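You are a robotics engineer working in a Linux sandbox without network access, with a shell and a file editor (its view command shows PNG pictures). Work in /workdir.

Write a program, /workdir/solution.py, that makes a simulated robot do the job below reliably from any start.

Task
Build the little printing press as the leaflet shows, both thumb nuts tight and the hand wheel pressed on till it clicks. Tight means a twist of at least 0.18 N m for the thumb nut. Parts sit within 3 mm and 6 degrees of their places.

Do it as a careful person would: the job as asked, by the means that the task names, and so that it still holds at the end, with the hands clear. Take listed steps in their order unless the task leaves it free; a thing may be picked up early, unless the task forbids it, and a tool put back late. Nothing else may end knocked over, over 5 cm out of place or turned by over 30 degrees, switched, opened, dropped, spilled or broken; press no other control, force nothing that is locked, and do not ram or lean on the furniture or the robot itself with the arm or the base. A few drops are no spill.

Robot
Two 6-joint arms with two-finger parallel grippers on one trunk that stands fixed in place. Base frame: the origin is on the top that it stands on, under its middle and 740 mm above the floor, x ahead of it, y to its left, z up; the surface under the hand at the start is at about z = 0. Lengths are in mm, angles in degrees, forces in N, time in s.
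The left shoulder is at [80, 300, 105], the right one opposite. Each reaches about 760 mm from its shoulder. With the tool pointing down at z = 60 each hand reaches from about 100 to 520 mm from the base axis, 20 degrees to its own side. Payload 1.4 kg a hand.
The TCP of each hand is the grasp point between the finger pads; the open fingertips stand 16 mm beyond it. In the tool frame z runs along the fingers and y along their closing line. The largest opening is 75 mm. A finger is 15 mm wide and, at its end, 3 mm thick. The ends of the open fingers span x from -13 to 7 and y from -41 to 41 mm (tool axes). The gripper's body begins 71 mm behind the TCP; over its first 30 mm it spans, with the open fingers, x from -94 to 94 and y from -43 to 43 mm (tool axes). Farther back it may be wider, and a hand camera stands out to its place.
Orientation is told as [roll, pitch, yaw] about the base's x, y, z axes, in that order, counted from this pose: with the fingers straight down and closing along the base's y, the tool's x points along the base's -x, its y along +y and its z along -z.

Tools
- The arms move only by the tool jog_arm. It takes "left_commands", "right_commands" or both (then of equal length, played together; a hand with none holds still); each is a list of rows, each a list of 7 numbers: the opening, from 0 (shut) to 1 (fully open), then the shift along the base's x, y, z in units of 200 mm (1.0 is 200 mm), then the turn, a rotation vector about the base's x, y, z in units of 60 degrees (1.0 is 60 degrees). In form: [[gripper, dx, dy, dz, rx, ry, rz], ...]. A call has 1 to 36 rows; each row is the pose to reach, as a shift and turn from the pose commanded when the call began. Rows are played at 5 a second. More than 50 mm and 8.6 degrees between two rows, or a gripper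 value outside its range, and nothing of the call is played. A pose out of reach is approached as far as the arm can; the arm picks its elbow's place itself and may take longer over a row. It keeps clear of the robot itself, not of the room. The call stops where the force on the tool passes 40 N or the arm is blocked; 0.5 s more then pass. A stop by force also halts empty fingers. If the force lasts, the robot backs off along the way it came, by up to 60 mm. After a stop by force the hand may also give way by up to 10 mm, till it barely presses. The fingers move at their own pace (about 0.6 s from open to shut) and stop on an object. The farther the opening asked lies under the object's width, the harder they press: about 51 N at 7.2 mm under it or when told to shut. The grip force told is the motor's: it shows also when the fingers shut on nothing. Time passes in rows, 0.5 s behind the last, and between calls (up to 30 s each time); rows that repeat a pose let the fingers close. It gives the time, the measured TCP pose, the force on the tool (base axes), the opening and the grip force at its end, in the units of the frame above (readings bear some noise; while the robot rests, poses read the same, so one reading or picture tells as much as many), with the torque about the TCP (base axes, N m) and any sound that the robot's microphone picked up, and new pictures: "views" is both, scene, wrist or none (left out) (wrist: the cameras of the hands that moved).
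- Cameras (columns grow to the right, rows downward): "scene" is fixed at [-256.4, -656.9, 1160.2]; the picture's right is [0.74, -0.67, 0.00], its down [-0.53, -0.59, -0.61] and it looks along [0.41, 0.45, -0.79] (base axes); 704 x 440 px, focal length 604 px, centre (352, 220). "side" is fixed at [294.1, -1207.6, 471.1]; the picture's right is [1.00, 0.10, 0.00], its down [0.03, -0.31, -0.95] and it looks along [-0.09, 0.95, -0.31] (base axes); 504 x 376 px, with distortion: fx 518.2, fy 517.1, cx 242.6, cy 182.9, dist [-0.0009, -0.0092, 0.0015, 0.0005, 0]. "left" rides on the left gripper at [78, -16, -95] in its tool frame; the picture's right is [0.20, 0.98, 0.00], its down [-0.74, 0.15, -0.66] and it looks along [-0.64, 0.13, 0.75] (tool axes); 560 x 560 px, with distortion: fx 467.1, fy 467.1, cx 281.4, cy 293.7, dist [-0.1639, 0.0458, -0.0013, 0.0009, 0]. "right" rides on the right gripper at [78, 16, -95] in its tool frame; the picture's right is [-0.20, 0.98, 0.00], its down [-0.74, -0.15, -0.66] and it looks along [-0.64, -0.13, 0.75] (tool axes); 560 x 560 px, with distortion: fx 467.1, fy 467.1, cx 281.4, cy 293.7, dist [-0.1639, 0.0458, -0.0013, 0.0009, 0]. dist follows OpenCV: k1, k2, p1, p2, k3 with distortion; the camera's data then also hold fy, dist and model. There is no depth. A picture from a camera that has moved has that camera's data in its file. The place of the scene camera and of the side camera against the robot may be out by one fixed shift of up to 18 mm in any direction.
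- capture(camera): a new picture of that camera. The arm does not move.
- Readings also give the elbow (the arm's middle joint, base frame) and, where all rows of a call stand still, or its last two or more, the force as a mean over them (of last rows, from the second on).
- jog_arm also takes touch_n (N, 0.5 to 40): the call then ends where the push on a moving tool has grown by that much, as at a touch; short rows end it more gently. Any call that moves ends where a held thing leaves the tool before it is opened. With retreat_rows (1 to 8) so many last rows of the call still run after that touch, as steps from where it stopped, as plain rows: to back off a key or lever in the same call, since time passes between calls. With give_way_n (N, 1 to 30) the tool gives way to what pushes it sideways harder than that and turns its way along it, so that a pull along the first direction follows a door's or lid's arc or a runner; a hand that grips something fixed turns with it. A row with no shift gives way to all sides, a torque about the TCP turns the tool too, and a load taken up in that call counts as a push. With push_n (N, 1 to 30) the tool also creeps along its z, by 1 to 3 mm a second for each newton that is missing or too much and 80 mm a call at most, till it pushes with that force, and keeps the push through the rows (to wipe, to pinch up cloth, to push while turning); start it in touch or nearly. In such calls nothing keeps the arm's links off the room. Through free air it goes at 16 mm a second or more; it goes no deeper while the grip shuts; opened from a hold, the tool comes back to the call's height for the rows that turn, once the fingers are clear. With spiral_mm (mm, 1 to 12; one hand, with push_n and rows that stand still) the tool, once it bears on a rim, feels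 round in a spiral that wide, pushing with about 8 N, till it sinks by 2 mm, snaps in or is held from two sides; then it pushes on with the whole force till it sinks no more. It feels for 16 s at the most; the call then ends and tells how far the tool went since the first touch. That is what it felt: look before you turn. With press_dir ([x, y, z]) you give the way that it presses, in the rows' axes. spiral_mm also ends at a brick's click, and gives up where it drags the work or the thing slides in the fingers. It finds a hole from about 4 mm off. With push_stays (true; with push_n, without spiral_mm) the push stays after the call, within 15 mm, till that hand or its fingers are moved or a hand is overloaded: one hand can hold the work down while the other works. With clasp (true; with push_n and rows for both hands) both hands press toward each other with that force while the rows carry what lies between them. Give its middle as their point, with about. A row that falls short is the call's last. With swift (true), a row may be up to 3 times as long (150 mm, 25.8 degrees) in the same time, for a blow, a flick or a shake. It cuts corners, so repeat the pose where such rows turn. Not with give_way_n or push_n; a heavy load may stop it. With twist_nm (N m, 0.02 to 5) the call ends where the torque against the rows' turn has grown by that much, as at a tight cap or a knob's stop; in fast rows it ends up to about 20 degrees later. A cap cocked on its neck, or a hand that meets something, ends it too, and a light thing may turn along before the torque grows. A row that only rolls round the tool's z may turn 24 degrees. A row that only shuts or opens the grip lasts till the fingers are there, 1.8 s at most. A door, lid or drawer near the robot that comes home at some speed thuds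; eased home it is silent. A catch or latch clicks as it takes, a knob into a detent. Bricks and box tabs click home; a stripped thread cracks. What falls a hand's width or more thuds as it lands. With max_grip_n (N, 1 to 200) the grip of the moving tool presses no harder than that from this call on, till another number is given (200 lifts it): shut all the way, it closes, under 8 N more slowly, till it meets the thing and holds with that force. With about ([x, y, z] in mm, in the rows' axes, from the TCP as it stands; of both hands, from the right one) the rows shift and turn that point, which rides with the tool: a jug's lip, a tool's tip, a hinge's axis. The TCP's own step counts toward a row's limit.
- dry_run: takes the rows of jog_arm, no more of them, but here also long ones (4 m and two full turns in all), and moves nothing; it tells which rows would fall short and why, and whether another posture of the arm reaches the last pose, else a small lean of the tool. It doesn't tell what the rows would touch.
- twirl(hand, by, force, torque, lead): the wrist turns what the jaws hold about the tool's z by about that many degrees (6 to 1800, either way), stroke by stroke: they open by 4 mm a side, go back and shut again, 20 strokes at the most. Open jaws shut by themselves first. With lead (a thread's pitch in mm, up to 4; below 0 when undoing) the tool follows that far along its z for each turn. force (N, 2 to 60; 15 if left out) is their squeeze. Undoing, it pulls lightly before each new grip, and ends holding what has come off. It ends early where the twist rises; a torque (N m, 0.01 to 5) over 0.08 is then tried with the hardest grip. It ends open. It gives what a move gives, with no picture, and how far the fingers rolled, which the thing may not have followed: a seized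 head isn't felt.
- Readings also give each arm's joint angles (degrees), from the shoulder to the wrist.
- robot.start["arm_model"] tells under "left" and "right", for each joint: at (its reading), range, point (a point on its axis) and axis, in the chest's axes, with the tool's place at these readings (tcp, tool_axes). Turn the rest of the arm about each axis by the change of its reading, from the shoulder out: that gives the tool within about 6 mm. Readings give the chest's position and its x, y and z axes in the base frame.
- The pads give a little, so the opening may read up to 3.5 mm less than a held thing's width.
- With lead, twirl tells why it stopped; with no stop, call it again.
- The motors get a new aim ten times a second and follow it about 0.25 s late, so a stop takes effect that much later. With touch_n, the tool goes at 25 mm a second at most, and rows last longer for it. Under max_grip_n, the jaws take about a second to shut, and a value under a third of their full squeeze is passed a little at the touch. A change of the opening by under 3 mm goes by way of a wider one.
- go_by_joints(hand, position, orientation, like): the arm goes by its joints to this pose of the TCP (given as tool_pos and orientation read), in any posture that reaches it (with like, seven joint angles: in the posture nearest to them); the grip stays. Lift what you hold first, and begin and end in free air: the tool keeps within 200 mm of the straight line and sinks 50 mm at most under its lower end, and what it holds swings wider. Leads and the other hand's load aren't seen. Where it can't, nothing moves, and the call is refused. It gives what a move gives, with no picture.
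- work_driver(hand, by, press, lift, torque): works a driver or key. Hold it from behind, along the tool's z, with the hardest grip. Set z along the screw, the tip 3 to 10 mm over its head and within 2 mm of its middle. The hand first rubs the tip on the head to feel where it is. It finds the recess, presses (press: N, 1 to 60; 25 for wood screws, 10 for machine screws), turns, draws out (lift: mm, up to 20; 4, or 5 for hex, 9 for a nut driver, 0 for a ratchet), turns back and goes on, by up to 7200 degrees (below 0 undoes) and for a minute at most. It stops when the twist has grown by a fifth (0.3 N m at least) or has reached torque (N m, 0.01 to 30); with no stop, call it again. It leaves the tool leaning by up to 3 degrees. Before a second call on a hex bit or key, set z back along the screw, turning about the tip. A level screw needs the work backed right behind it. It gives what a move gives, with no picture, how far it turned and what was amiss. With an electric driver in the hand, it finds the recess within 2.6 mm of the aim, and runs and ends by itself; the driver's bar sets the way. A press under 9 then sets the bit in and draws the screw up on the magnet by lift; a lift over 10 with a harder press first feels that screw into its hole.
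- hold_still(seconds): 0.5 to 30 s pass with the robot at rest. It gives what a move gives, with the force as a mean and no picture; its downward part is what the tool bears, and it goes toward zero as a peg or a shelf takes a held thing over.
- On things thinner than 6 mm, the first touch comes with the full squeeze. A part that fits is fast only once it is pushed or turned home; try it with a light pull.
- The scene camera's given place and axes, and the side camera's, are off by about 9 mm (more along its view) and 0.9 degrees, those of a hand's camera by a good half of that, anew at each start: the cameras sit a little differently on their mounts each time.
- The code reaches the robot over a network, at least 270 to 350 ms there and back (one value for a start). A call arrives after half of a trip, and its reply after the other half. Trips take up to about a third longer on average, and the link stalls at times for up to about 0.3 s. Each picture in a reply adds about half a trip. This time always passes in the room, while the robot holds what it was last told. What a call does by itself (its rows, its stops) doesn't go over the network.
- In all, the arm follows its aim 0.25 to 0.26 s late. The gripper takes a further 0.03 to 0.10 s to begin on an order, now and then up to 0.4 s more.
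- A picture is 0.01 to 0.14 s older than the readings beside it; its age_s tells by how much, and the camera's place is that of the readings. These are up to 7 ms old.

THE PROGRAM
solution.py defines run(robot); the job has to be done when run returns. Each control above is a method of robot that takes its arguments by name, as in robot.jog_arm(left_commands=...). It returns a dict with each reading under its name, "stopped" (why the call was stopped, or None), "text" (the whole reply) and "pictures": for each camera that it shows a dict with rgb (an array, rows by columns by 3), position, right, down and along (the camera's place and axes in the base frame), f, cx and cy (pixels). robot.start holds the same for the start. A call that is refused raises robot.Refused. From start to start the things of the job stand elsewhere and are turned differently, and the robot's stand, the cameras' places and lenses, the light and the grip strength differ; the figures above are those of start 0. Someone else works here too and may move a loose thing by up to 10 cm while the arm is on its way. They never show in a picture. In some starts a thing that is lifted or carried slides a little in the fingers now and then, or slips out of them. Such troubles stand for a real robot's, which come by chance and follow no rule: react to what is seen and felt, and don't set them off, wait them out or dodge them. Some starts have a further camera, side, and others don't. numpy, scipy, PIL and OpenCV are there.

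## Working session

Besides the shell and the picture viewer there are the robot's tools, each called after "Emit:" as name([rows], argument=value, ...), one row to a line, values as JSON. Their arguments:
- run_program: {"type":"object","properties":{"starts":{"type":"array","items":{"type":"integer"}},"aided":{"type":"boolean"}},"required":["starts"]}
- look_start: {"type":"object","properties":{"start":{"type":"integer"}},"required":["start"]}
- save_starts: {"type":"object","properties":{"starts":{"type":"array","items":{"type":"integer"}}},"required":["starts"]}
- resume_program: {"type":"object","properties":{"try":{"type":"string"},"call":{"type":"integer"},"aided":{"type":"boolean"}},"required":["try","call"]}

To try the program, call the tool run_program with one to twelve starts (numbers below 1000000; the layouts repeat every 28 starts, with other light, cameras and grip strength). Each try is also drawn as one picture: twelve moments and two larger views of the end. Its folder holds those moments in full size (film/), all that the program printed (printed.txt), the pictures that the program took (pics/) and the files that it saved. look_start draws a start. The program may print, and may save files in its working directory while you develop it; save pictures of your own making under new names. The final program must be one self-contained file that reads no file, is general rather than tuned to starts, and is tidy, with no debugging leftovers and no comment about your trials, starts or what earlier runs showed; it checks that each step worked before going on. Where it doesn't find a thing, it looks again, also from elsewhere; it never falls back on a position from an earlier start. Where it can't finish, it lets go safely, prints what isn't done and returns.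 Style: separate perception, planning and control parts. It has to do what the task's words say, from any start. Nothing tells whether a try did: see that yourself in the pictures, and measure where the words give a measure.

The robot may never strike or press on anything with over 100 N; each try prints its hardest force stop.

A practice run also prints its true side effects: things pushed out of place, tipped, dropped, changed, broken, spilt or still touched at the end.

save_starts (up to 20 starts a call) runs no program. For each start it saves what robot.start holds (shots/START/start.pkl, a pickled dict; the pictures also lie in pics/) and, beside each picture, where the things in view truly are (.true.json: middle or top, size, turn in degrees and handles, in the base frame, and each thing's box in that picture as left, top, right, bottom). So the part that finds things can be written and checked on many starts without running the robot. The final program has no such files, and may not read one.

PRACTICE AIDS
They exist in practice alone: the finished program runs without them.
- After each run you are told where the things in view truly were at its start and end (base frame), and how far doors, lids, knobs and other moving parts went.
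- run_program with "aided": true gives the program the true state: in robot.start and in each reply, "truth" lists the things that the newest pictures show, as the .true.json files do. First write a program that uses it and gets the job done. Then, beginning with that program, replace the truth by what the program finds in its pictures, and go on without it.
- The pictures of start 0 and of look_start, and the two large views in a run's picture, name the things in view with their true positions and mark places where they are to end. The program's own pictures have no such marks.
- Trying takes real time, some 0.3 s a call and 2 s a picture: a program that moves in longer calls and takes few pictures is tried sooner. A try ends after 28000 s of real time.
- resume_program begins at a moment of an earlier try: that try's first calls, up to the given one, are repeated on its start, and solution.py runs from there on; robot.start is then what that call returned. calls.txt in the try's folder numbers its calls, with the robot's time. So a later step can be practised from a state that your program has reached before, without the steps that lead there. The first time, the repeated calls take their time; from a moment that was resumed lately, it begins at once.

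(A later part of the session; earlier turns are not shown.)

```bash
cd /workdir && cat src/p00_geometry.py src/p10_kinematics.py src/p15_shapes.py src/p16_parts.py
```

```text
"""Builds the little printing press with a two-armed robot.

The file has three parts. PERCEPTION places each hand camera against the grid of
the work board and fits solid models of the parts to the pictures. PLANNING
chooses grasps, viewpoints and paths. CONTROL moves the arms and carries out the
leaflet's steps, checking each one. Lengths are in mm; poses are 4 x 4 matrices.
"""
import itertools
from dataclasses import dataclass, field
from functools import cached_property, lru_cache

import cv2
import numpy as np
from scipy import ndimage
from scipy.spatial import ConvexHull
from scipy.spatial.transform import Rotation

# =============================================================================
# Geometry
# =============================================================================

X, Y, Z = np.eye(3)


def unit(v):
    v = np.asarray(v, float)
    return v / np.maximum(np.linalg.norm(v, axis=-1, keepdims=True), 1e-12)


def exp_so3(v):
    return cv2.Rodrigues(np.asarray(v, float))[0]


def log_so3(r):
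    return Rotation.from_matrix(r).as_rotvec()


def nearest_rotation(m):
    u, _, vt = np.linalg.svd(m)
    return u @ vt


def pose(position=(0, 0, 0), rotation=None):
    t = np.eye(4)
    t[:3, 3] = position
    if rotation is not None:
        t[:3, :3] = rotation
    return t


def shift(x=0.0, y=0.0, z=0.0):
    return pose((x, y, z))


def turn(axis, degrees):
    return pose(rotation=exp_so3(unit(axis) * np.radians(degrees)))


def twist(v):
    """The pose made of a shift v[:3] and a rotation vector v[3:] (radians)."""
    return pose(v[:3], exp_so3(v[3:]))


def inverse(t):
    return pose(-t[:3, :3].T @ t[:3, 3], t[:3, :3].T)


def apply(t, points):
    return np.asarray(points, float) @ t[:3, :3].T + t[:3, 3]


def difference(a, b):
    """Shift and rotation vector (radians) that lead from pose a to pose b."""
    return np.r_[b[:3, 3] - a[:3, 3], log_so3(b[:3, :3] @ a[:3, :3].T)]


def displaced(t, d):
    """Pose t shifted by d[:3] and turned about its own origin by d[3:]."""
    return pose(t[:3, 3] + d[:3], exp_so3(d[3:]) @ t[:3, :3])


def gap(a, b):
    """Distance (mm) and angle (degrees) between two poses."""
    d = difference(a, b)
    return float(np.linalg.norm(d[:3])), float(np.degrees(np.linalg.norm(d[3:])))


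def between(a, b, u):
    return displaced(a, difference(a, b) * u)


def angle_between(a, b):
    return float(np.degrees(np.arccos(np.clip(unit(a) @ unit(b), -1, 1))))


def swing(a, b):
    """The smallest rotation that takes direction a to direction b."""
    a, b = unit(a), unit(b)
    axis = np.cross(a, b)
    if np.linalg.norm(axis) < 1e-9:
        return np.eye(3) if a @ b > 0 else exp_so3(np.pi * unit(np.cross(a, X if abs(a[0]) < 0.9 else Y)))
    return exp_so3(unit(axis) * np.arccos(np.clip(a @ b, -1, 1)))


def heading(t):
    return float(np.degrees(np.arctan2(t[1, 0], t[0, 0])))


def wrap(angle, period=360.0):
    return (angle + period / 2) % period - period / 2
# =============================================================================
# Kinematics
# =============================================================================

SIDES = {"left": 1, "right": -1}
LINKS = np.array([[0, 0, 0], [20, 0, 0], [0, 0, 264], [-60, 0, 245], [0, 0, 74], [0, 0, 0]], float)
JOINT_AXES = np.array([Z, Y, Y, Y, X, Z])
SPINS = np.cross(np.eye(3), JOINT_AXES[:, None])
JOINT_LIMITS = np.radians([[-140, -88, 2, -88, -88, -118], [140, 118, 175, 88, 88, 118]])
TCP_OFFSET = np.array([44.0, 0.0, 166.3])
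LINK_MASSES = [(1, 1.5, (0, 0, 130)), (2, 1.0, (-54, 0, 122)), (3, 0.5, (0, 0, 55)), (4, 0.4, (0, 0, 35)),
               (5, 0.8, (10, 0, 75))]
TOOL_DOWN = np.diag([-1.0, 1.0, -1.0])
MAX_OPENING = 75.0
STIFFNESS = np.array([80, 80, 80, 10, 10, 10.0])     # of the joints, in N m per radian


def arm_base(hand):
    return np.array([59.9, 300.0 * SIDES[hand], 105.0])


def link_poses(hand, q):
    steps = np.tile(np.eye(4), (6, 1, 1))
    steps[:, :3, :3] += np.sin(q)[:, None, None] * SPINS + (1 - np.cos(q))[:, None, None] * (SPINS @ SPINS)
    steps[:, :3, 3] = LINKS
    steps[0, :3, 3] = arm_base(hand)
    return list(itertools.accumulate(steps, np.matmul))


def forward(hand, q):
    return link_poses(hand, q)[-1] @ pose(TCP_OFFSET)


def backward(hand, tool):
    """Joint angles (elbow up) for one tool pose or many; NaN where the arm is too short."""
    r = tool[..., :3, :3]
    wrist = tool[..., :3, 3] - r @ TCP_OFFSET - arm_base(hand)
    swivel = np.arctan2(wrist[..., 1], wrist[..., 0])
    c, s = np.cos(swivel)[..., None], np.sin(swivel)[..., None]
    ahead, aside = c * r[..., 0, :] + s * r[..., 1, :], c * r[..., 1, :] - s * r[..., 0, :]
    pitch = (np.arctan2(ahead[..., 2], r[..., 2, 2]) + 0.5) % (2 * np.pi) - 0.5
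    out = np.hypot(wrist[..., 0], wrist[..., 1]) - LINKS[1, 0] - LINKS[4, 2] * np.sin(pitch)
    up = wrist[..., 2] - LINKS[4, 2] * np.cos(pitch)
    upper, lower = LINKS[2, 2], np.linalg.norm(LINKS[3])
    cosine = (out ** 2 + up ** 2 - upper ** 2 - lower ** 2) / (2 * upper * lower)
    bend = np.arccos(np.where(np.abs(cosine) < 1, cosine, np.nan))
    shoulder = np.arctan2(out, up) - np.arctan2(lower * np.sin(bend), upper + lower * np.cos(bend))
    elbow = bend + np.arctan2(-LINKS[3, 0], LINKS[3, 2])
    return np.stack([swivel, shoulder, elbow, pitch - shoulder - elbow,
                     -np.arcsin(np.clip(aside[..., 2], -1, 1)), np.arctan2(aside[..., 0], aside[..., 1])], -1)


def joint_margin(q):
    """Degrees left to the nearest joint limit; a nearly straight elbow counts as one."""
    margin = np.degrees(np.minimum(q - JOINT_LIMITS[0], JOINT_LIMITS[1] - q))
    margin[..., 2] = np.minimum(margin[..., 2], (np.degrees(q[..., 2]) - 22) / 2)
    return np.nan_to_num(margin.min(-1), nan=-99.0)


def gravity_torques(links):
    torques = np.zeros(6)
    for link, mass, centre in LINK_MASSES:
        point = apply(links[link], centre)
        for j in range(1, link + 1):
            lever, axis = (point - links[j][:3, 3]) / 1000, links[j][:3, :3] @ JOINT_AXES[j]
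            torques[j] += 9.81 * mass * (lever[0] * axis[1] - lever[1] * axis[0])
    return torques


def thrust(links, point, force):
    """How far the joints have to be commanded past their places to push with a force (N) at a point."""
    levers = [np.cross(link[:3, :3] @ axis, point - link[:3, 3]) / 1000 for link, axis in zip(links, JOINT_AXES)]
    return np.array(levers) @ force / STIFFNESS


def read_pose(reply, hand):
    turned = Rotation.from_euler("xyz", reply[hand + "_orientation"], degrees=True).as_matrix()
    return pose(reply[hand + "_tool_pos"], turned @ TOOL_DOWN)


def camera_mount(start, hand):
    """The nominal pose of a hand's camera in its tool frame."""
    return inverse(read_pose(start, hand)) @ Picture(start["pictures"][hand]).pose
# =============================================================================
# Solid models
# =============================================================================

class Solid:
    """A convex piece with its face planes and its edges, each with the normals of its two faces."""

    def __init__(self, corners, bevel=0.0, paint=None):
        self.corners, self.bevel, self.paint = np.asarray(corners, float), bevel, paint
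        hull = ConvexHull(self.corners)
        _, first, face = np.unique(hull.equations.round(4) + 0.0, axis=0, return_index=True, return_inverse=True)
        self.planes, face = hull.equations[first], face.ravel()
        self.triangles = self.corners[hull.simplices]
        self.edges = [(*self.corners[np.delete(simplex, k)], self.planes[face[i], :3], self.planes[face[j], :3])
                      for i, simplex in enumerate(hull.simplices) for k, j in enumerate(hull.neighbors[i])
                      if face[i] < face[j]]

    def moved(self, t):
        return Solid(apply(t, self.corners), self.bevel, self.paint)


def box(x, y, z, bevel=0.0, paint=None):
    """A box from its ranges; a single number stands for the range from its negative to itself."""
    return Solid(list(itertools.product(*[r if np.ndim(r) else (-r, r) for r in (x, y, z)])), bevel, paint)


def prism(axis, section, span, bevel=0.0, paint=None):
    """A convex section, given in the two other axes, drawn out along axis 0, 1 or 2."""
    return Solid([np.insert(np.array(p, float), axis, s) for p in section for s in span], bevel, paint)


def circle(radius, centre=(0, 0), sides=32, phase=0.0):
    angles = np.radians(phase) + np.arange(sides) * 2 * np.pi / sides
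    return np.c_[np.cos(angles), np.sin(angles)] * radius + centre


def cylinder(axis, radius, span, centre=(0, 0), bevel=0.0, paint=None):
    return prism(axis, circle(radius, centre, 32 if radius > 8 else 16), span, bevel, paint)


def rim(axis, radius, level, facing, centre=(0, 0)):
    """The edges of a round hole in a face that looks along (facing = 1) or against an axis."""
    ring = [np.insert(p, axis, level) for p in circle(radius, centre, 16)]
    normal = np.eye(3)[axis] * facing
    return [(a, b, normal, normal) for a, b in zip(ring, ring[1:] + ring[:1])]


class Shape:
    """A union of convex solids, with points along its edges for fitting and on its skin for clearance."""

    def __init__(self, solids, rims=(), step=1.5, grain=5.0):
        self.solids, self.grain = solids, grain
        self.planes = np.vstack([s.planes for s in solids])
        self.first_plane = np.cumsum([0] + [len(s.planes) for s in solids[:-1]])
        self.corners = np.vstack([s.corners for s in solids])
        self.low, self.high = self.corners.min(0), self.corners.max(0)
        self.middle = (self.low + self.high) / 2
        self.radius = float(np.linalg.norm(self.corners - self.middle, axis=1).max())
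        rows = []
        for k, edges, bevel in [(k, s.edges, s.bevel) for k, s in enumerate(solids)] + [(-1, rims, 0.0)]:
            for a, b, n1, n2 in edges:
                count = max(1, round(np.linalg.norm(b - a) / step))
                points = a + np.outer((np.arange(count) + 0.5) / count, b - a)
                rows.append(np.c_[points, np.tile(np.r_[unit(b - a), n1, n2, bevel, k], (count, 1))])
        rows = np.vstack(rows)
        owner = rows[:, 13].astype(int)
        others = np.where(owner[:, None] == np.arange(len(solids)), np.inf, self.distances(rows[:, :3]))
        rows = rows[(others.min(1) > 0.05) | (owner < 0)]
        self.points, self.tangent, self.n1, self.n2 = np.split(rows[:, :12], 4, axis=1)
        self.bevel, self.owner = rows[:, 12], rows[:, 13].astype(int)
        self.crease = ((self.n1 * self.n2).sum(1) < 0.85) | (self.owner < 0)

    @cached_property
    def skin(self):
        """The corners, and points about one grain apart on all faces."""
        points = [self.corners]
        for a, b, c in np.vstack([s.triangles for s in self.solids]):
            n = int(max(np.linalg.norm([b - a, c - a, c - b], axis=1)) / self.grain * 1.5) + 1
            i, j = np.triu_indices(n + 1)
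            points.append(a + np.outer(i / n, b - a) + np.outer(1 - j / n, c - a))
        points = np.vstack(points)
        points = points[self.distances(points).min(1) > -0.5]
        outward = -np.linalg.norm((points - self.middle) / (self.high - self.low), axis=1)
        points = points[np.argsort(outward, kind="stable")]
        return points[np.sort(np.unique(np.floor(points / self.grain), axis=0, return_index=True)[1])]

    def distances(self, points):
        """For each point and solid: how far outside it lies at least (below 0 inside)."""
        return np.maximum.reduceat(points @ self.planes[:, :3].T + self.planes[:, 3], self.first_plane, axis=1)

    def first_hit(self, eye, points, swell=0.0):
        """For rays from the eye to the points: the share of the way at which each solid is met (or inf)."""
        toward = (points - eye) @ self.planes[:, :3].T
        at = (swell - self.planes[:, 3] - self.planes[:, :3] @ eye) / np.where(np.abs(toward) < 1e-9, 1e-9, toward)
        enter = np.maximum.reduceat(np.where(toward <= -1e-9, at, 0.0), self.first_plane, axis=1)
        leave = np.minimum.reduceat(np.where(toward > -1e-9, at, np.inf), self.first_plane, axis=1)
        return np.where(enter < leave, enter, np.inf)

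    def hides(self, eye, points, swell):
        return self.first_hit(eye, points, swell).min(1) < 1


def block(x, y, z):
    """A box that is only there to be kept clear of."""
    return Shape([box(x, y, z)], step=5000)
# =============================================================================
# The parts of the press, and the robot's own body
# =============================================================================
# The frame's x runs along the rollers, toward the hand wheel; its name plate faces -y.

POST_X, STUD_Y, POST_TOP, STUD_TOP = 46.0, 21.0, 118.0, 134.0
BOTH = (-1, 1)
SAME = (np.eye(4),)
HALF_TURN = (np.eye(4), turn(Z, 180))


@dataclass
class Grip:
    """A place for the pads: its middle, the closing line, and how far the fingertips pass it."""
    point: tuple
    across: np.ndarray
    width: float
    leads: tuple
    cost: float = 0.0


@dataclass(eq=False)
class Kind:
    """A kind of part. Its seats are poses in the frame, reached along the direction opposite to way_out."""
    name: str
    shape: Shape
    colour: str
    grips: list
    seats: list = ()
    entry: float = 0.0              # distance from the seat at which it first has to be in line
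    close_fit: float = None         # distance from the seat at which the close fit begins
    sink: float = 3.0               # how far it sinks into the close fit before it surely is in
    drop: float = 4.0               # distance from the seat at which it may be let go
    floor: float = 1.5              # how far the fingertips stay above the ground, over any chocks
    alike: tuple = HALF_TURN        # turns that leave it as it is
    round_about: np.ndarray = None
    ups: tuple = (Z,)               # its axes that can point up when it rests, the usual one first
    way_out: np.ndarray = field(default_factory=Z.copy)

    @property
    def middle(self):
        return self.shape.middle

    @property
    def radius(self):
        return self.shape.radius

    @cached_property
    def symmetries(self):
        rolls = SAME if self.round_about is None else [turn(self.round_about, a) for a in range(0, 360, 15)]
        return np.array([roll @ t for roll in rolls for t in self.alike])

    def standing(self, up):
        """Its pose when it rests at the origin with this axis up."""
        t = pose(rotation=swing(up, Z))
        middle, lowest = apply(t, self.middle), apply(t, self.shape.corners)[:, 2].min()
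        return shift(-middle[0], -middle[1], -lowest) @ t

    def nearest(self, t, reference):
        """Pose t, turned in a way that leaves the part as it is, as near as can be to the reference."""
        options = [t @ s for s in self.alike]
        if self.round_about is not None:
            axes = [o[:3, :3] @ self.round_about for o in options]
            options = [pose(o[:3, 3], swing(reference[:3, :3] @ self.round_about, axis) @ reference[:3, :3])
                       for o, axis in zip(options, axes)]
        return min(options, key=lambda o: gap(o, reference)[1])


def frame_shape():
    solids = [box(69.7, 64.8, (0, 11.8), 2.0, "teal"), box(31, (-65.3, -64), (1, 11), 0, "yellow")]
    for a in BOTH:
        x = (a * POST_X - 5.9, a * POST_X + 5.9)
        solids += [box(x, 31.8, (11, 23.8), 0.3, "teal"), box(31.7, (a * 47.4, a * 56.6), (49.6, 57), 1.0)]
        for b in BOTH:
            solids += [box(x, (b * 8.5, b * 31.8), (12, POST_TOP), 1.6, "teal"),
                       cylinder(2, 2.85, (117, 133.7 if a != b else 123.7), (a * POST_X, b * STUD_Y), 0.7),
                       cylinder(2, 3.9, (11, 50), (a * 25, b * 52))]
    return Shape(solids, step=3.0)


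def bearing_solids(height, paint):
    """An H section with a notch for the shaft in its top."""
    floor, solids = height - 11, []
    for x, y in (((-9.4, -6.5), 13.9), ((6.5, 9.4), 13.9), ((-6.5, 6.5), 7.9)):
        solids.append(box(x, y, (0, floor), 0.2, paint))
        ear = np.array([(5.4, floor), (y, floor), (y, height), (7.45, height), (5.4, height - 5)])
        solids += [prism(0, ear * (s, 1), x, 0.2, paint) for s in BOTH]
    return solids


def brass_shape():
    lips = [prism(2, np.array([(6.5, 7.9), (-6.5, 7.9), (6.5, 13)]) * s, (22.7, 22.9), 0, "yellow") for s in BOTH]
    return Shape(bearing_solids(22.9, "yellow") + lips, step=1.0)


def white_shape():
    return Shape([s.moved(shift(z=39.9) @ turn(X, 180)) for s in bearing_solids(39.9, "white")], step=1.2)


def roller_shape(shaft_end, paint):
    return Shape([cylinder(0, 16, (-35.6, 35.6), bevel=2.0, paint=paint),
                  cylinder(0, 5, (-57.6, shaft_end), bevel=0.8)], step=2.0)


def bed_shape():
    handles = [box(21.8, (s * 83.2, s * 94.9), (5.7, 21.7), 1.5, "black") for s in BOTH]
    return Shape([box(38.9, 94.9, (0, 5.7), 0.8)] + handles, step=2.5)


def bridge_shape():
    bars = [box((s * 36.6, s * 55.4), 31.9, (0, 7.8), 0.3, "teal") for s in BOTH]
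    holes = [edge for a in BOTH for b in BOTH for level, facing in ((0, -1), (7.8, 1))
             for edge in rim(2, 3.75, level, facing, (a * POST_X, b * STUD_Y))]
    return Shape(bars + [box(36.6, 12.9, (0, 7.8), 0.3, "teal")], holes, step=2.0)


def nut_shape():
    return Shape([cylinder(2, 12.7, (5.6, 15.7), bevel=0.9, paint="yellow"), cylinder(2, 7.2, (0, 6), paint="yellow")],
                 rim(2, 3.35, 15.7, 1) + rim(2, 3.35, 0, -1), step=1.0)


def wheel_shape():
    return Shape([cylinder(0, 27.4, (8.2, 24.2), bevel=1.4, paint="red"),
                  cylinder(0, 10.8, (0, 9), bevel=0.3, paint="red")], rim(0, 5.3, 0, -1))


FRAME = Kind("frame", frame_shape(), "teal",
             [Grip((a * POST_X, b * STUD_Y, 104), X, 12, (14,)) for a in BOTH for b in BOTH], alike=SAME)
BRASS = Kind("brass bearing", brass_shape(), "yellow",
             [Grip((0, 0, 13), X, 19, (7, 9)), Grip((0, 0, 12), Y, 28, (7,), 1.5), Grip((0, 0, 12), Z, 23, (7,), 3)],
             [shift(s * POST_X, 0, 24) for s in BOTH], entry=94, close_fit=94, drop=30, ups=(Z, X, Y, -Z))
STEEL = Kind("steel roller", roller_shape(57.6, "steel"), "steel",
             [Grip((x, 0, 0), Y, 32, (7, 9), abs(x) / 6) for x in (0, 5, -5)],
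             [shift(z=41)], entry=82, close_fit=21, drop=15, floor=7, round_about=X)
BED = Kind("bed", bed_shape(), "black", [Grip((0, 89, 15), Y, 12, (7,))], [shift(z=57)], entry=61, close_fit=61)
PAD = Kind("felt pad", Shape([box(27.9, 64.9, (0, 3.7), 0.5, "red")], step=2.5), "red",
           [Grip((0, y, 2), X, 56, (4, 1), y / 30) for y in (0, 15, 25, 35, 45)], [shift(z=63)], entry=55, drop=6,
           alike=HALF_TURN + tuple(shift(z=3.7) @ turn(a, 180) for a in (X, Y)))
BLACK = Kind("black roller", roller_shape(77.6, "black"), "black",
             [Grip((x, 0, 0), Y, 32, (7, 9), abs(x) / 10) for x in (0, 8, -8, 16, -16)],
             [shift(z=83)], entry=40, floor=7, alike=SAME, round_about=X)
WHITE = Kind("white bearing", white_shape(), "white",
             [Grip((0, 0, 31), X, 19, (4, 7)), Grip((0, 0, 22), X, 19, (6,), 1), Grip((0, 0, 30), Y, 28, (6, 9), 1.5)],
             [shift(s * POST_X, 0, 77.5) for s in BOTH], entry=40.5, close_fit=40.5, drop=12, ups=(Z, X, Y, -Z))
BRIDGE = Kind("bridge", bridge_shape(), "teal", [Grip((0, 0, 4), Y, 26, (7, 2.5))], [shift(z=POST_TOP)], entry=16, close_fit=16,
              alike=HALF_TURN + tuple(shift(z=7.8) @ turn(a, 180) for a in (X, Y)))
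NUT = Kind("thumb nut", nut_shape(), "yellow", [Grip((0, 0, 11), Y, 25, (5,))],
           [shift(s * POST_X, -s * STUD_Y, 126) for s in BOTH], entry=8, close_fit=8, sink=1.1, alike=SAME,
           round_about=Z, ups=(Z, -Z, X))
WHEEL = Kind("hand wheel", wheel_shape(), "red", [Grip((16, 0, 0), Y, 54, (8, 5))], [shift(62.5, 0, 83)],
             entry=17, close_fit=15, sink=8, floor=10, alike=SAME, round_about=X, ups=(Z, -X), way_out=X)
STOCK = {FRAME: 1, BRIDGE: 1, PAD: 1, WHEEL: 1, NUT: 2, BRASS: 2, BLACK: 1, BED: 1, STEEL: 1, WHITE: 2}


def finger_solids(side, opening):
    """One finger in the tool frame, as three pieces from its tip to its root."""
    levels = [(15.9, (-7.6, 5.1), (0.3, 3.3)), (-12.5, (-28.8, 6.4), (0.3, 7.3)), (-50, (-63.1, 5.8), (3.0, 24.2)),
              (-70, (-105, 6.5), (0.3, 27))]
    rings = [[(x, side * (y + opening / 2), z) for x in xs for y in ys] for z, xs, ys in levels]
    return [Solid(a + b, 0.4) for a, b in zip(rings, rings[1:])]


FINGERS = {side: Shape(finger_solids(side, 0.0)) for side in BOTH}
FINGERTIPS = {side: Shape(FINGERS[side].solids[:1], step=50, grain=3.5) for side in BOTH}
FINGER_ROOTS = {side: Shape(FINGERS[side].solids[1:], step=50, grain=6.0) for side in BOTH}
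PALM = Shape([box((-96, 8), 43, (-100, -71))], step=50, grain=7.0)
HAND_BACK = Shape([cylinder(2, 32, (-200, -95), (-44, 0)), box((64, 106), 36, (-126, -82)),
                   box((-20, 80), 30, (-136, -108))], step=50, grain=11.0)
ARM_LINKS = {1: Shape([box(34, 40, (-30, 295))], step=50),
             2: Shape([box((-90, 30), 40, (-30, 50)), box((-90, -30), 32, (0, 280))], step=50),
             3: Shape([box((-80, 35), 36, (-35, 110))], step=50)}
ARM_BALLS = {2: [(-60, 0, z) for z in range(40, 250, 35)], 3: [(0, 0, 0), (0, 0, 74), (-45, 0, 74)]}
ARM_BALL_RADIUS = 40.0
ARM_FOOT = Shape([cylinder(2, 44, (-105, 30)), box(38, 102, (-105, -99))], step=50)
MAST = Shape([cylinder(2, 53, (0, 55)), cylinder(2, 45, (0, 115)),
              cylinder(2, 25, (0, 600)).moved(shift(z=100) @ turn(Y, -20))], step=50)
TABLE = block(600, 600, (-20, 0))


def finger_pieces(tool, opening):
    return [(FINGERS[side], tool @ shift(y=side * opening / 2)) for side in BOTH]


def hand_pieces(tool, opening):
    pieces = [(PALM, tool), (HAND_BACK, tool)]
    return pieces + [(part[side], tool @ shift(y=side * opening / 2))
                     for part in (FINGERTIPS, FINGER_ROOTS) for side in BOTH]
```

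```bash
cd /workdir && cat src/p20_camera.py src/p30_calibration.py
```

```text
# =============================================================================
# PERCEPTION: pictures and the grid of the work board
# =============================================================================

GRID_PITCH = 50.0
BOARD_TOP = 6.0


class Picture:
    """One picture, its lens and the camera's pose (right, down, along) in the world."""

    def __init__(self, data):
        self.rgb = np.ascontiguousarray(data["rgb"])
        self.height, self.width = self.rgb.shape[:2]
        self.focal = np.array([data["f"], data.get("fy", data["f"])], float)
        self.centre = np.array([data["cx"], data["cy"]], float) - 0.5
        self.dist = np.array(data.get("dist", np.zeros(5)), float)
        axes = np.array([data["right"], data["down"], data["along"]], float).T
        self.pose = pose(data["position"], nearest_rotation(axes))
        self.blocked = np.zeros((self.height, self.width), bool)
        self.occluders = []

    @property
    def smooth(self):
        return smoothed(self)

    @property
    def log(self):
        return np.log(self.smooth + 10)

    def pixels(self, points):
        """Pixels of points given in the camera's frame; far outside for those not in view."""
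        z = np.maximum(points[..., 2], 1e-3)
        x, y = points[..., 0] / z, points[..., 1] / z
        k1, k2, p1, p2, k3 = self.dist
        r2 = np.minimum(x * x + y * y, 4.0)
        s = 1 + r2 * (k1 + r2 * (k2 + r2 * k3))
        u = x * s + 2 * p1 * x * y + p2 * (r2 + 2 * x * x)
        v = y * s + p1 * (r2 + 2 * y * y) + 2 * p2 * x * y
        return np.clip(np.stack([u, v], -1) * self.focal + self.centre, -5000, 5000)

    def project(self, points):
        return self.pixels(apply(inverse(self.pose), points))

    def rays(self, pixels):
        """Rays in the camera's frame, with z = 1."""
        k = np.array([[self.focal[0], 0, self.centre[0]], [0, self.focal[1], self.centre[1]], [0, 0, 1]])
        flat = np.asarray(pixels, float).reshape(-1, 1, 2)
        xy = cv2.undistortPointsIter(flat, k, self.dist, None, None, (cv2.TERM_CRITERIA_COUNT, 12, 0))
        return np.c_[xy.reshape(-1, 2), np.ones(len(flat))]

    def on_level(self, pixels, z):
        """Where the rays through these pixels meet the level plane at height z."""
        d = self.rays(pixels) @ self.pose[:3, :3].T
        return self.pose[:3, 3] + d * ((z - self.pose[2, 3]) / np.minimum(d[:, 2], -1e-3))[:, None]

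    def silhouette(self, shape, t, paint=None):
        """The pixels that a shape covers, or its solids of one paint."""
        mask = np.zeros((self.height, self.width), np.uint8)
        for solid in shape.solids:
            if paint in (None, solid.paint):
                ends = np.array([edge[:2] for edge in solid.edges])
                points = apply(inverse(self.pose) @ t, np.vstack([ends[:, 0], ends[:, 1], ends.mean(1)]))
                if points[:, 2].min() > 10:
                    cv2.fillConvexPoly(mask, cv2.convexHull(self.pixels(points).round().astype(np.int32)), 1)
        return mask

    def block(self, pieces, margin):
        """Marks what placed shapes cover, and so many pixels around it, as not to be looked at."""
        covered = sum((self.silhouette(shape, t) for shape, t in pieces), self.blocked * np.uint8(0))
        self.blocked = self.blocked | (cv2.dilate(covered, np.ones((2 * margin + 1,) * 2, np.uint8)) > 0)

    def frames(self, pixels, margin):
        return ((pixels >= margin) & (pixels <= np.array([self.width, self.height]) - 1 - margin)).all(-1)

    def meets(self, shape, t):
        """Whether a placed shape may be in view."""
        corners = apply(inverse(self.pose) @ t, shape.corners)
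        return bool((corners[:, 2:] * 0.8 > np.c_[corners[:, :2], -corners[:, :2]]).any(0).all())

    def sees(self, pixels, margin=3):
        u, v = np.moveaxis(np.clip(pixels.round().astype(int), 0, [self.width - 1, self.height - 1]), -1, 0)
        return self.frames(pixels, margin) & ~self.blocked[v, u]


@lru_cache(maxsize=6)
def smoothed(picture):
    return cv2.GaussianBlur(picture.rgb.astype(np.float32), (0, 0), 0.7)


def sample(image, pixels):
    """Bilinear values of an image at an array of pixels."""
    flat = pixels.reshape(-1, 2).astype(np.float32)
    rows = len(flat) // 1000 + 1
    grid = np.zeros((rows * 1000, 2), np.float32)
    grid[:len(flat)] = flat
    out = cv2.remap(image, grid.reshape(rows, 1000, 2), None, cv2.INTER_LINEAR, borderMode=cv2.BORDER_REPLICATE)
    return out.reshape((rows * 1000,) + image.shape[2:])[:len(flat)].reshape(pixels.shape[:-1] + image.shape[2:])


def ground_points(low, high, step, z=BOARD_TOP):
    """A level grid of points; its first index runs along x."""
    x, y = np.meshgrid(*[np.arange(a, b + 1e-6, step) for a, b in zip(low, high)], indexing="ij")
    return np.stack([x, y, np.full_like(x, z)], -1)


def grid_line_points(picture):
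    """Middles of thin, slightly bright lines on an even ground: rays, and normals of their sight planes."""
    log = picture.log
    grey = cv2.GaussianBlur(log.mean(2), (0, 0), 0.9)
    gy, gx = np.gradient(grey)
    gxy, gxx = np.gradient(gx)
    gyy = np.gradient(gy, axis=0)
    a, b, c = (cv2.GaussianBlur(g, (0, 0), 0.8) for g in (gxx, gxy, gyy))
    strength = np.hypot((a - c) / 2, b) - (a + c) / 2
    floor = max(3.5 * np.median(np.abs(a - c)), 0.0012)
    across = 0.5 * np.arctan2(-2 * cv2.GaussianBlur(b, (0, 0), 2.0), cv2.GaussianBlur(c - a, (0, 0), 2.0))
    nx, ny = np.cos(across), np.sin(across)
    step = (gx * nx + gy * ny) / np.maximum(-(gxx * nx * nx + 2 * gxy * nx * ny + gyy * ny * ny), 1e-5)
    v, u = np.nonzero((strength > floor) & (np.abs(step) < 0.6) & ~picture.blocked)
    if len(u) < 50:
        return np.zeros((0, 3)), np.zeros((0, 3))
    normal = np.c_[nx[v, u], ny[v, u]]
    points = np.c_[u, v] + normal * step[v, u, None]
    middle, one, other = (sample(log, points + normal * d) for d in (0, 5, -5))
    rise = (middle - (one + other) / 2).mean(1)
    even = np.abs(one - other).max(1) < 0.03 + 0.5 * rise
    plain = np.ptp(one, axis=1) < 0.5
    keep = even & plain & (rise > 0.015) & (rise < 0.45) & picture.sees(points, 6)
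    mask = np.zeros(grey.shape, np.uint8)
    mask[v[keep], u[keep]] = 1
    _, labels, stats, _ = cv2.connectedComponentsWithStats(cv2.dilate(mask, np.ones((2, 2), np.uint8)))
    keep &= stats[labels[v, u], 2:4].max(1) >= 12
    if keep.sum() < 50:
        return np.zeros((0, 3)), np.zeros((0, 3))
    points, along = points[keep], normal[keep] @ [[0, 1], [-1, 0]]
    rays = picture.rays(points)
    return rays, unit(np.cross(rays, picture.rays(points + along)))


def locate_on_grid(lines, guess, rough):
    """The camera's pose over the grid (whose lines lie at whole pitches, at z = 0), or None.

    Returns the pose and the 6 x 6 information of its shift and turn.
    """
    rays, planes = lines
    if len(rays) < 150:
        return None
    t = guess.copy()
    for width in (0.16, 0.1, 0.06, 0.04, 0.03, 0.03) if rough else ():
        n = planes @ t[:3, :3].T
        axis = np.eye(3)[np.argmin(np.abs(n[:, :2]), 1)]
        miss = (n * axis).sum(1)
        w = np.exp(-(miss / width) ** 2) * ((rays @ t[2, :3]) < -0.35)
        j = np.cross(n, axis)
        t[:3, :3] = exp_so3(np.linalg.solve((j.T * w) @ j + 0.3 * np.eye(3), -(j.T * w) @ miss)) @ t[:3, :3]
    n = planes @ t[:3, :3].T
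    d = rays @ t[:3, :3].T
    keep = (np.abs(n[:, :2]).min(1) < 0.11) & (unit(d)[:, 2] < -0.33)
    if keep.sum() < 150:
        return None
    rays, d, across = rays[keep], d[keep], 1 - np.argmin(np.abs(n[keep, :2]), 1)
    index = np.arange(len(rays))
    if rough:
        heights = t[2, 3] + np.arange(-30, 30.1, 1.0)
        waves = np.exp(2j * np.pi / GRID_PITCH * heights[:, None] * (-d[index, across] / d[:, 2]))
        sums = np.stack([waves[:, across == k].sum(1) for k in (0, 1)], 1)
        best = np.argmax(np.abs(sums).sum(1) * (1 - 0.15 * ((heights - t[2, 3]) / 30) ** 2))
        t[2, 3] = heights[best]
        t[:2, 3] += wrap(-np.angle(sums[best]) * GRID_PITCH / (2 * np.pi) - t[:2, 3], GRID_PITCH)
    for width in (16, 10, 6, 4, 2.5, 1.5, 1.0, 0.8, 0.8):
        d = rays @ t[:3, :3].T
        depth = -t[2, 3] / np.minimum(d[:, 2], -1e-3)
        miss = wrap(t[across, 3] + depth * d[index, across], GRID_PITCH)
        slope = np.eye(3)[across] - np.outer(d[index, across] / d[:, 2], Z)
        per_pixel = depth * np.linalg.norm(slope @ t[:3, :2], axis=1) / 467
        j = np.c_[slope, np.cross(d * depth[:, None], slope)] / per_pixel[:, None]
        miss = miss / per_pixel
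        w = 1 / (1 + (miss / width) ** 2) ** 2
        info = (j.T * w) @ j
        t = displaced(t, np.linalg.solve(info + np.diag([0.05] * 3 + [2000] * 3), -(j.T * w) @ miss))
    good = np.abs(miss) < 0.8
    cell = np.round((t[across, 3] + depth * d[index, across]) / GRID_PITCH)
    counts = [(np.unique(cell[good & (across == k)], return_counts=True)[1] >= 25).sum() for k in (0, 1)]
    if min(counts) < 2 or sum(counts) < 5 or good.sum() < 200 or good.mean() < 0.3:
        return None
    return t, info * min(1.0, 300 / good.sum())
# =============================================================================
# PERCEPTION: what an arm's readings mean in the world
# =============================================================================
# The world frame lies along the board's grid, near the base frame, with z = 0 on the table.

RADIANS = np.r_[1, 1, 1, [np.pi / 180] * 3]
JOINT_PLAY = np.radians(0.15)


def carried(frame, target):
    """How shifts and turns (degrees) along the axes of a frame displace a target pose."""
    r = frame[:3, :3]
    lever = np.cross(r.T, target[:3, 3] - frame[:3, 3]).T
    return np.block([[r, lever], [np.zeros((3, 3)), r]]) * RADIANS


@dataclass
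class Sighting:
    """A camera pose measured on the grid, with the joint readings that belong to it."""
    q: np.ndarray
    play: np.ndarray
    pose: np.ndarray
    noise: np.ndarray


class Calibration:
    """The base pose, joint zeros, sag, play and camera mount of one arm."""

    BASE, ZERO, SAG, PLAY, MOUNT = (slice(k, k + 6) for k in range(0, 30, 6))
    MEAN = np.r_[0, 0, 0, 0, -0.8, 0, np.zeros(6), 0, 0.03, 0.04, 0.2, 0.4, 0, -0.14, [-0.03] * 5, np.zeros(6)]
    SPREAD = np.r_[40, 40, 2.5, 0.3, 0.5, 4, 0.01, 0.7, 0.7, 3.5, 2, 3, 0.001, 0.03, 0.03, 0.1, 0.2, 0.001,
                   0.05, [0.03] * 5, 3.5, 3.5, 9, 0.4, 0.4, 0.4]
    SCATTER = np.diag((np.r_[[0.35] * 3, [0.07] * 3] * RADIANS) ** 2)

    def __init__(self, hand, nominal_mount):
        self.hand, self.nominal_mount = hand, nominal_mount
        self.finger_sighting = None
        self.forget()

    def forget(self):
        self.values, self.covariance, self.sightings = self.MEAN.copy(), np.diag(self.SPREAD ** 2), []

    @property
    def base(self):
        foot = pose(arm_base(self.hand))
        return foot @ twist(self.values[self.BASE] * RADIANS) @ inverse(foot)

    @property
    def mount(self):
        return self.nominal_mount @ twist(self.values[self.MOUNT] * RADIANS)

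    def joint_errors(self, q, play):
        torques = gravity_torques(link_poses(self.hand, q))
        return np.radians(self.values[self.ZERO] + self.values[self.SAG] * torques + self.values[self.PLAY] * play)

    def links(self, q, play=0.0):
        """The true poses of the links at the joint readings q."""
        return self.base @ np.array(link_poses(self.hand, q + self.joint_errors(q, play)))

    def tool(self, q, play=0.0):
        return self.links(q, play)[-1] @ pose(TCP_OFFSET)

    def joints(self, tool):
        """The joint readings at which the tool has this true pose (or these, roughly)."""
        q = backward(self.hand, inverse(self.base) @ tool)
        if q.ndim > 1 or np.isnan(q).any():
            return q - np.radians(self.values[self.ZERO])
        return q - self.joint_errors(q - np.radians(self.values[self.ZERO]), 0.0)

    def camera(self, q, play):
        """The camera's pose and its slopes by the calibration's values."""
        links = self.links(q, play)
        camera = links[-1] @ pose(TCP_OFFSET) @ self.mount
        joints = np.stack([carried(link, camera)[:, 3:] @ axis for link, axis in zip(links, JOINT_AXES)], 1)
        foot = carried(pose(apply(self.base, arm_base(self.hand))), camera)
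        return camera, np.hstack([foot, joints, joints * gravity_torques(links), joints * play,
                                  carried(camera, camera)])

    def refit(self, rounds=1):
        for _ in range(rounds):
            normal, pull = np.diag(self.SPREAD ** -2.0), (self.MEAN - self.values) / self.SPREAD ** 2
            for s in self.sightings:
                camera, slopes = self.camera(s.q, s.play)
                miss, weight = difference(camera, s.pose), np.linalg.inv(s.noise + self.SCATTER)
                if len(self.sightings) > 6:
                    weight = weight / (1 + miss @ weight @ miss / 40)
                normal += slopes.T @ weight @ slopes
                pull += slopes.T @ weight @ miss
            if self.finger_sighting is not None:
                mount, weight = self.finger_sighting
                slopes = carried(self.mount, self.mount)
                normal[self.MOUNT, self.MOUNT] += slopes.T @ weight @ slopes
                pull[self.MOUNT] += slopes.T @ weight @ difference(self.mount, mount)
            self.covariance = np.linalg.inv(normal)
            self.values = self.values + self.covariance @ pull

    def sight(self, picture, q, play):
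        """Measures the camera's pose on the grid, up to whole squares; None if too little of it shows."""
        camera, slopes = self.camera(q, play)
        doubt = np.sqrt(np.diag(slopes @ self.covariance @ slopes.T))
        found = locate_on_grid(grid_line_points(picture), shift(z=-BOARD_TOP) @ camera, doubt[:3].max() > 3)
        if found is None:
            return None
        return Sighting(q, play, shift(z=BOARD_TOP) @ found[0], np.linalg.inv(found[1] + 1e-6 * np.eye(6)))

    def learn(self, sighting):
        """Takes the sighting in if, moved by whole squares, it agrees with what is known."""
        camera, slopes = self.camera(sighting.q, sighting.play)
        weight = np.linalg.inv(slopes @ self.covariance @ slopes.T + sighting.noise + self.SCATTER)
        nearest = np.round((camera - sighting.pose)[:2, 3] / GRID_PITCH)
        options = [shift(*(nearest + step) * GRID_PITCH) @ sighting.pose
                   for step in itertools.product((-1, 0, 1), repeat=2)]
        surprise = [difference(camera, t) @ weight @ difference(camera, t) for t in options]
        if min(surprise) > 60:
            return False
        sighting.pose = options[int(np.argmin(surprise))]
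        self.sightings = self.sightings[:16] + self.sightings[16:][-40:] + [sighting]
        self.refit(3 if len(self.sightings) < 6 else 1)
        return True

    def learn_afresh(self, sightings):
        """Starts from the one sighting that most of the others agree with."""
        def start_from(first):
            self.forget()
            return sum(self.learn(s) for s in sorted(sightings, key=lambda s: np.abs(s.q - first.q).sum()))

        counts = []
        for first in sightings:
            counts.append(start_from(first))
            if counts[-1] >= 0.8 * len(sightings):
                return
        if counts:
            start_from(sightings[int(np.argmax(counts))])

    def move_world(self, squares):
        for s in self.sightings:
            s.pose = shift(*squares * GRID_PITCH) @ s.pose
        self.values[:2] += squares * GRID_PITCH
        self.refit(2)

    def best_pose(self, q, play, sighting):
        """The camera's pose from the readings and the grid together."""
        camera = self.camera(q, play)[0]
        if not any(sighting is s for s in self.sightings):
            return camera
        gain = self.SCATTER @ np.linalg.inv(self.SCATTER + sighting.noise)
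        return displaced(camera, gain @ difference(camera, sighting.pose))


def tie_together(left, right, start):
    """Shifts the right arm's world by whole squares so that both arms agree on it."""
    read = [read_pose(start, c.hand) for c in (left, right)]
    true = [c.tool(backward(c.hand, t))[:3, 3] for c, t in zip((left, right), read)]
    yaw = (left.values[5] + right.values[5]) / 2
    expected = true[0] + apply(turn(Z, yaw), read[1][:3, 3] - read[0][:3, 3])
    right.move_world(np.round((expected - true[1])[:2] / GRID_PITCH))
```

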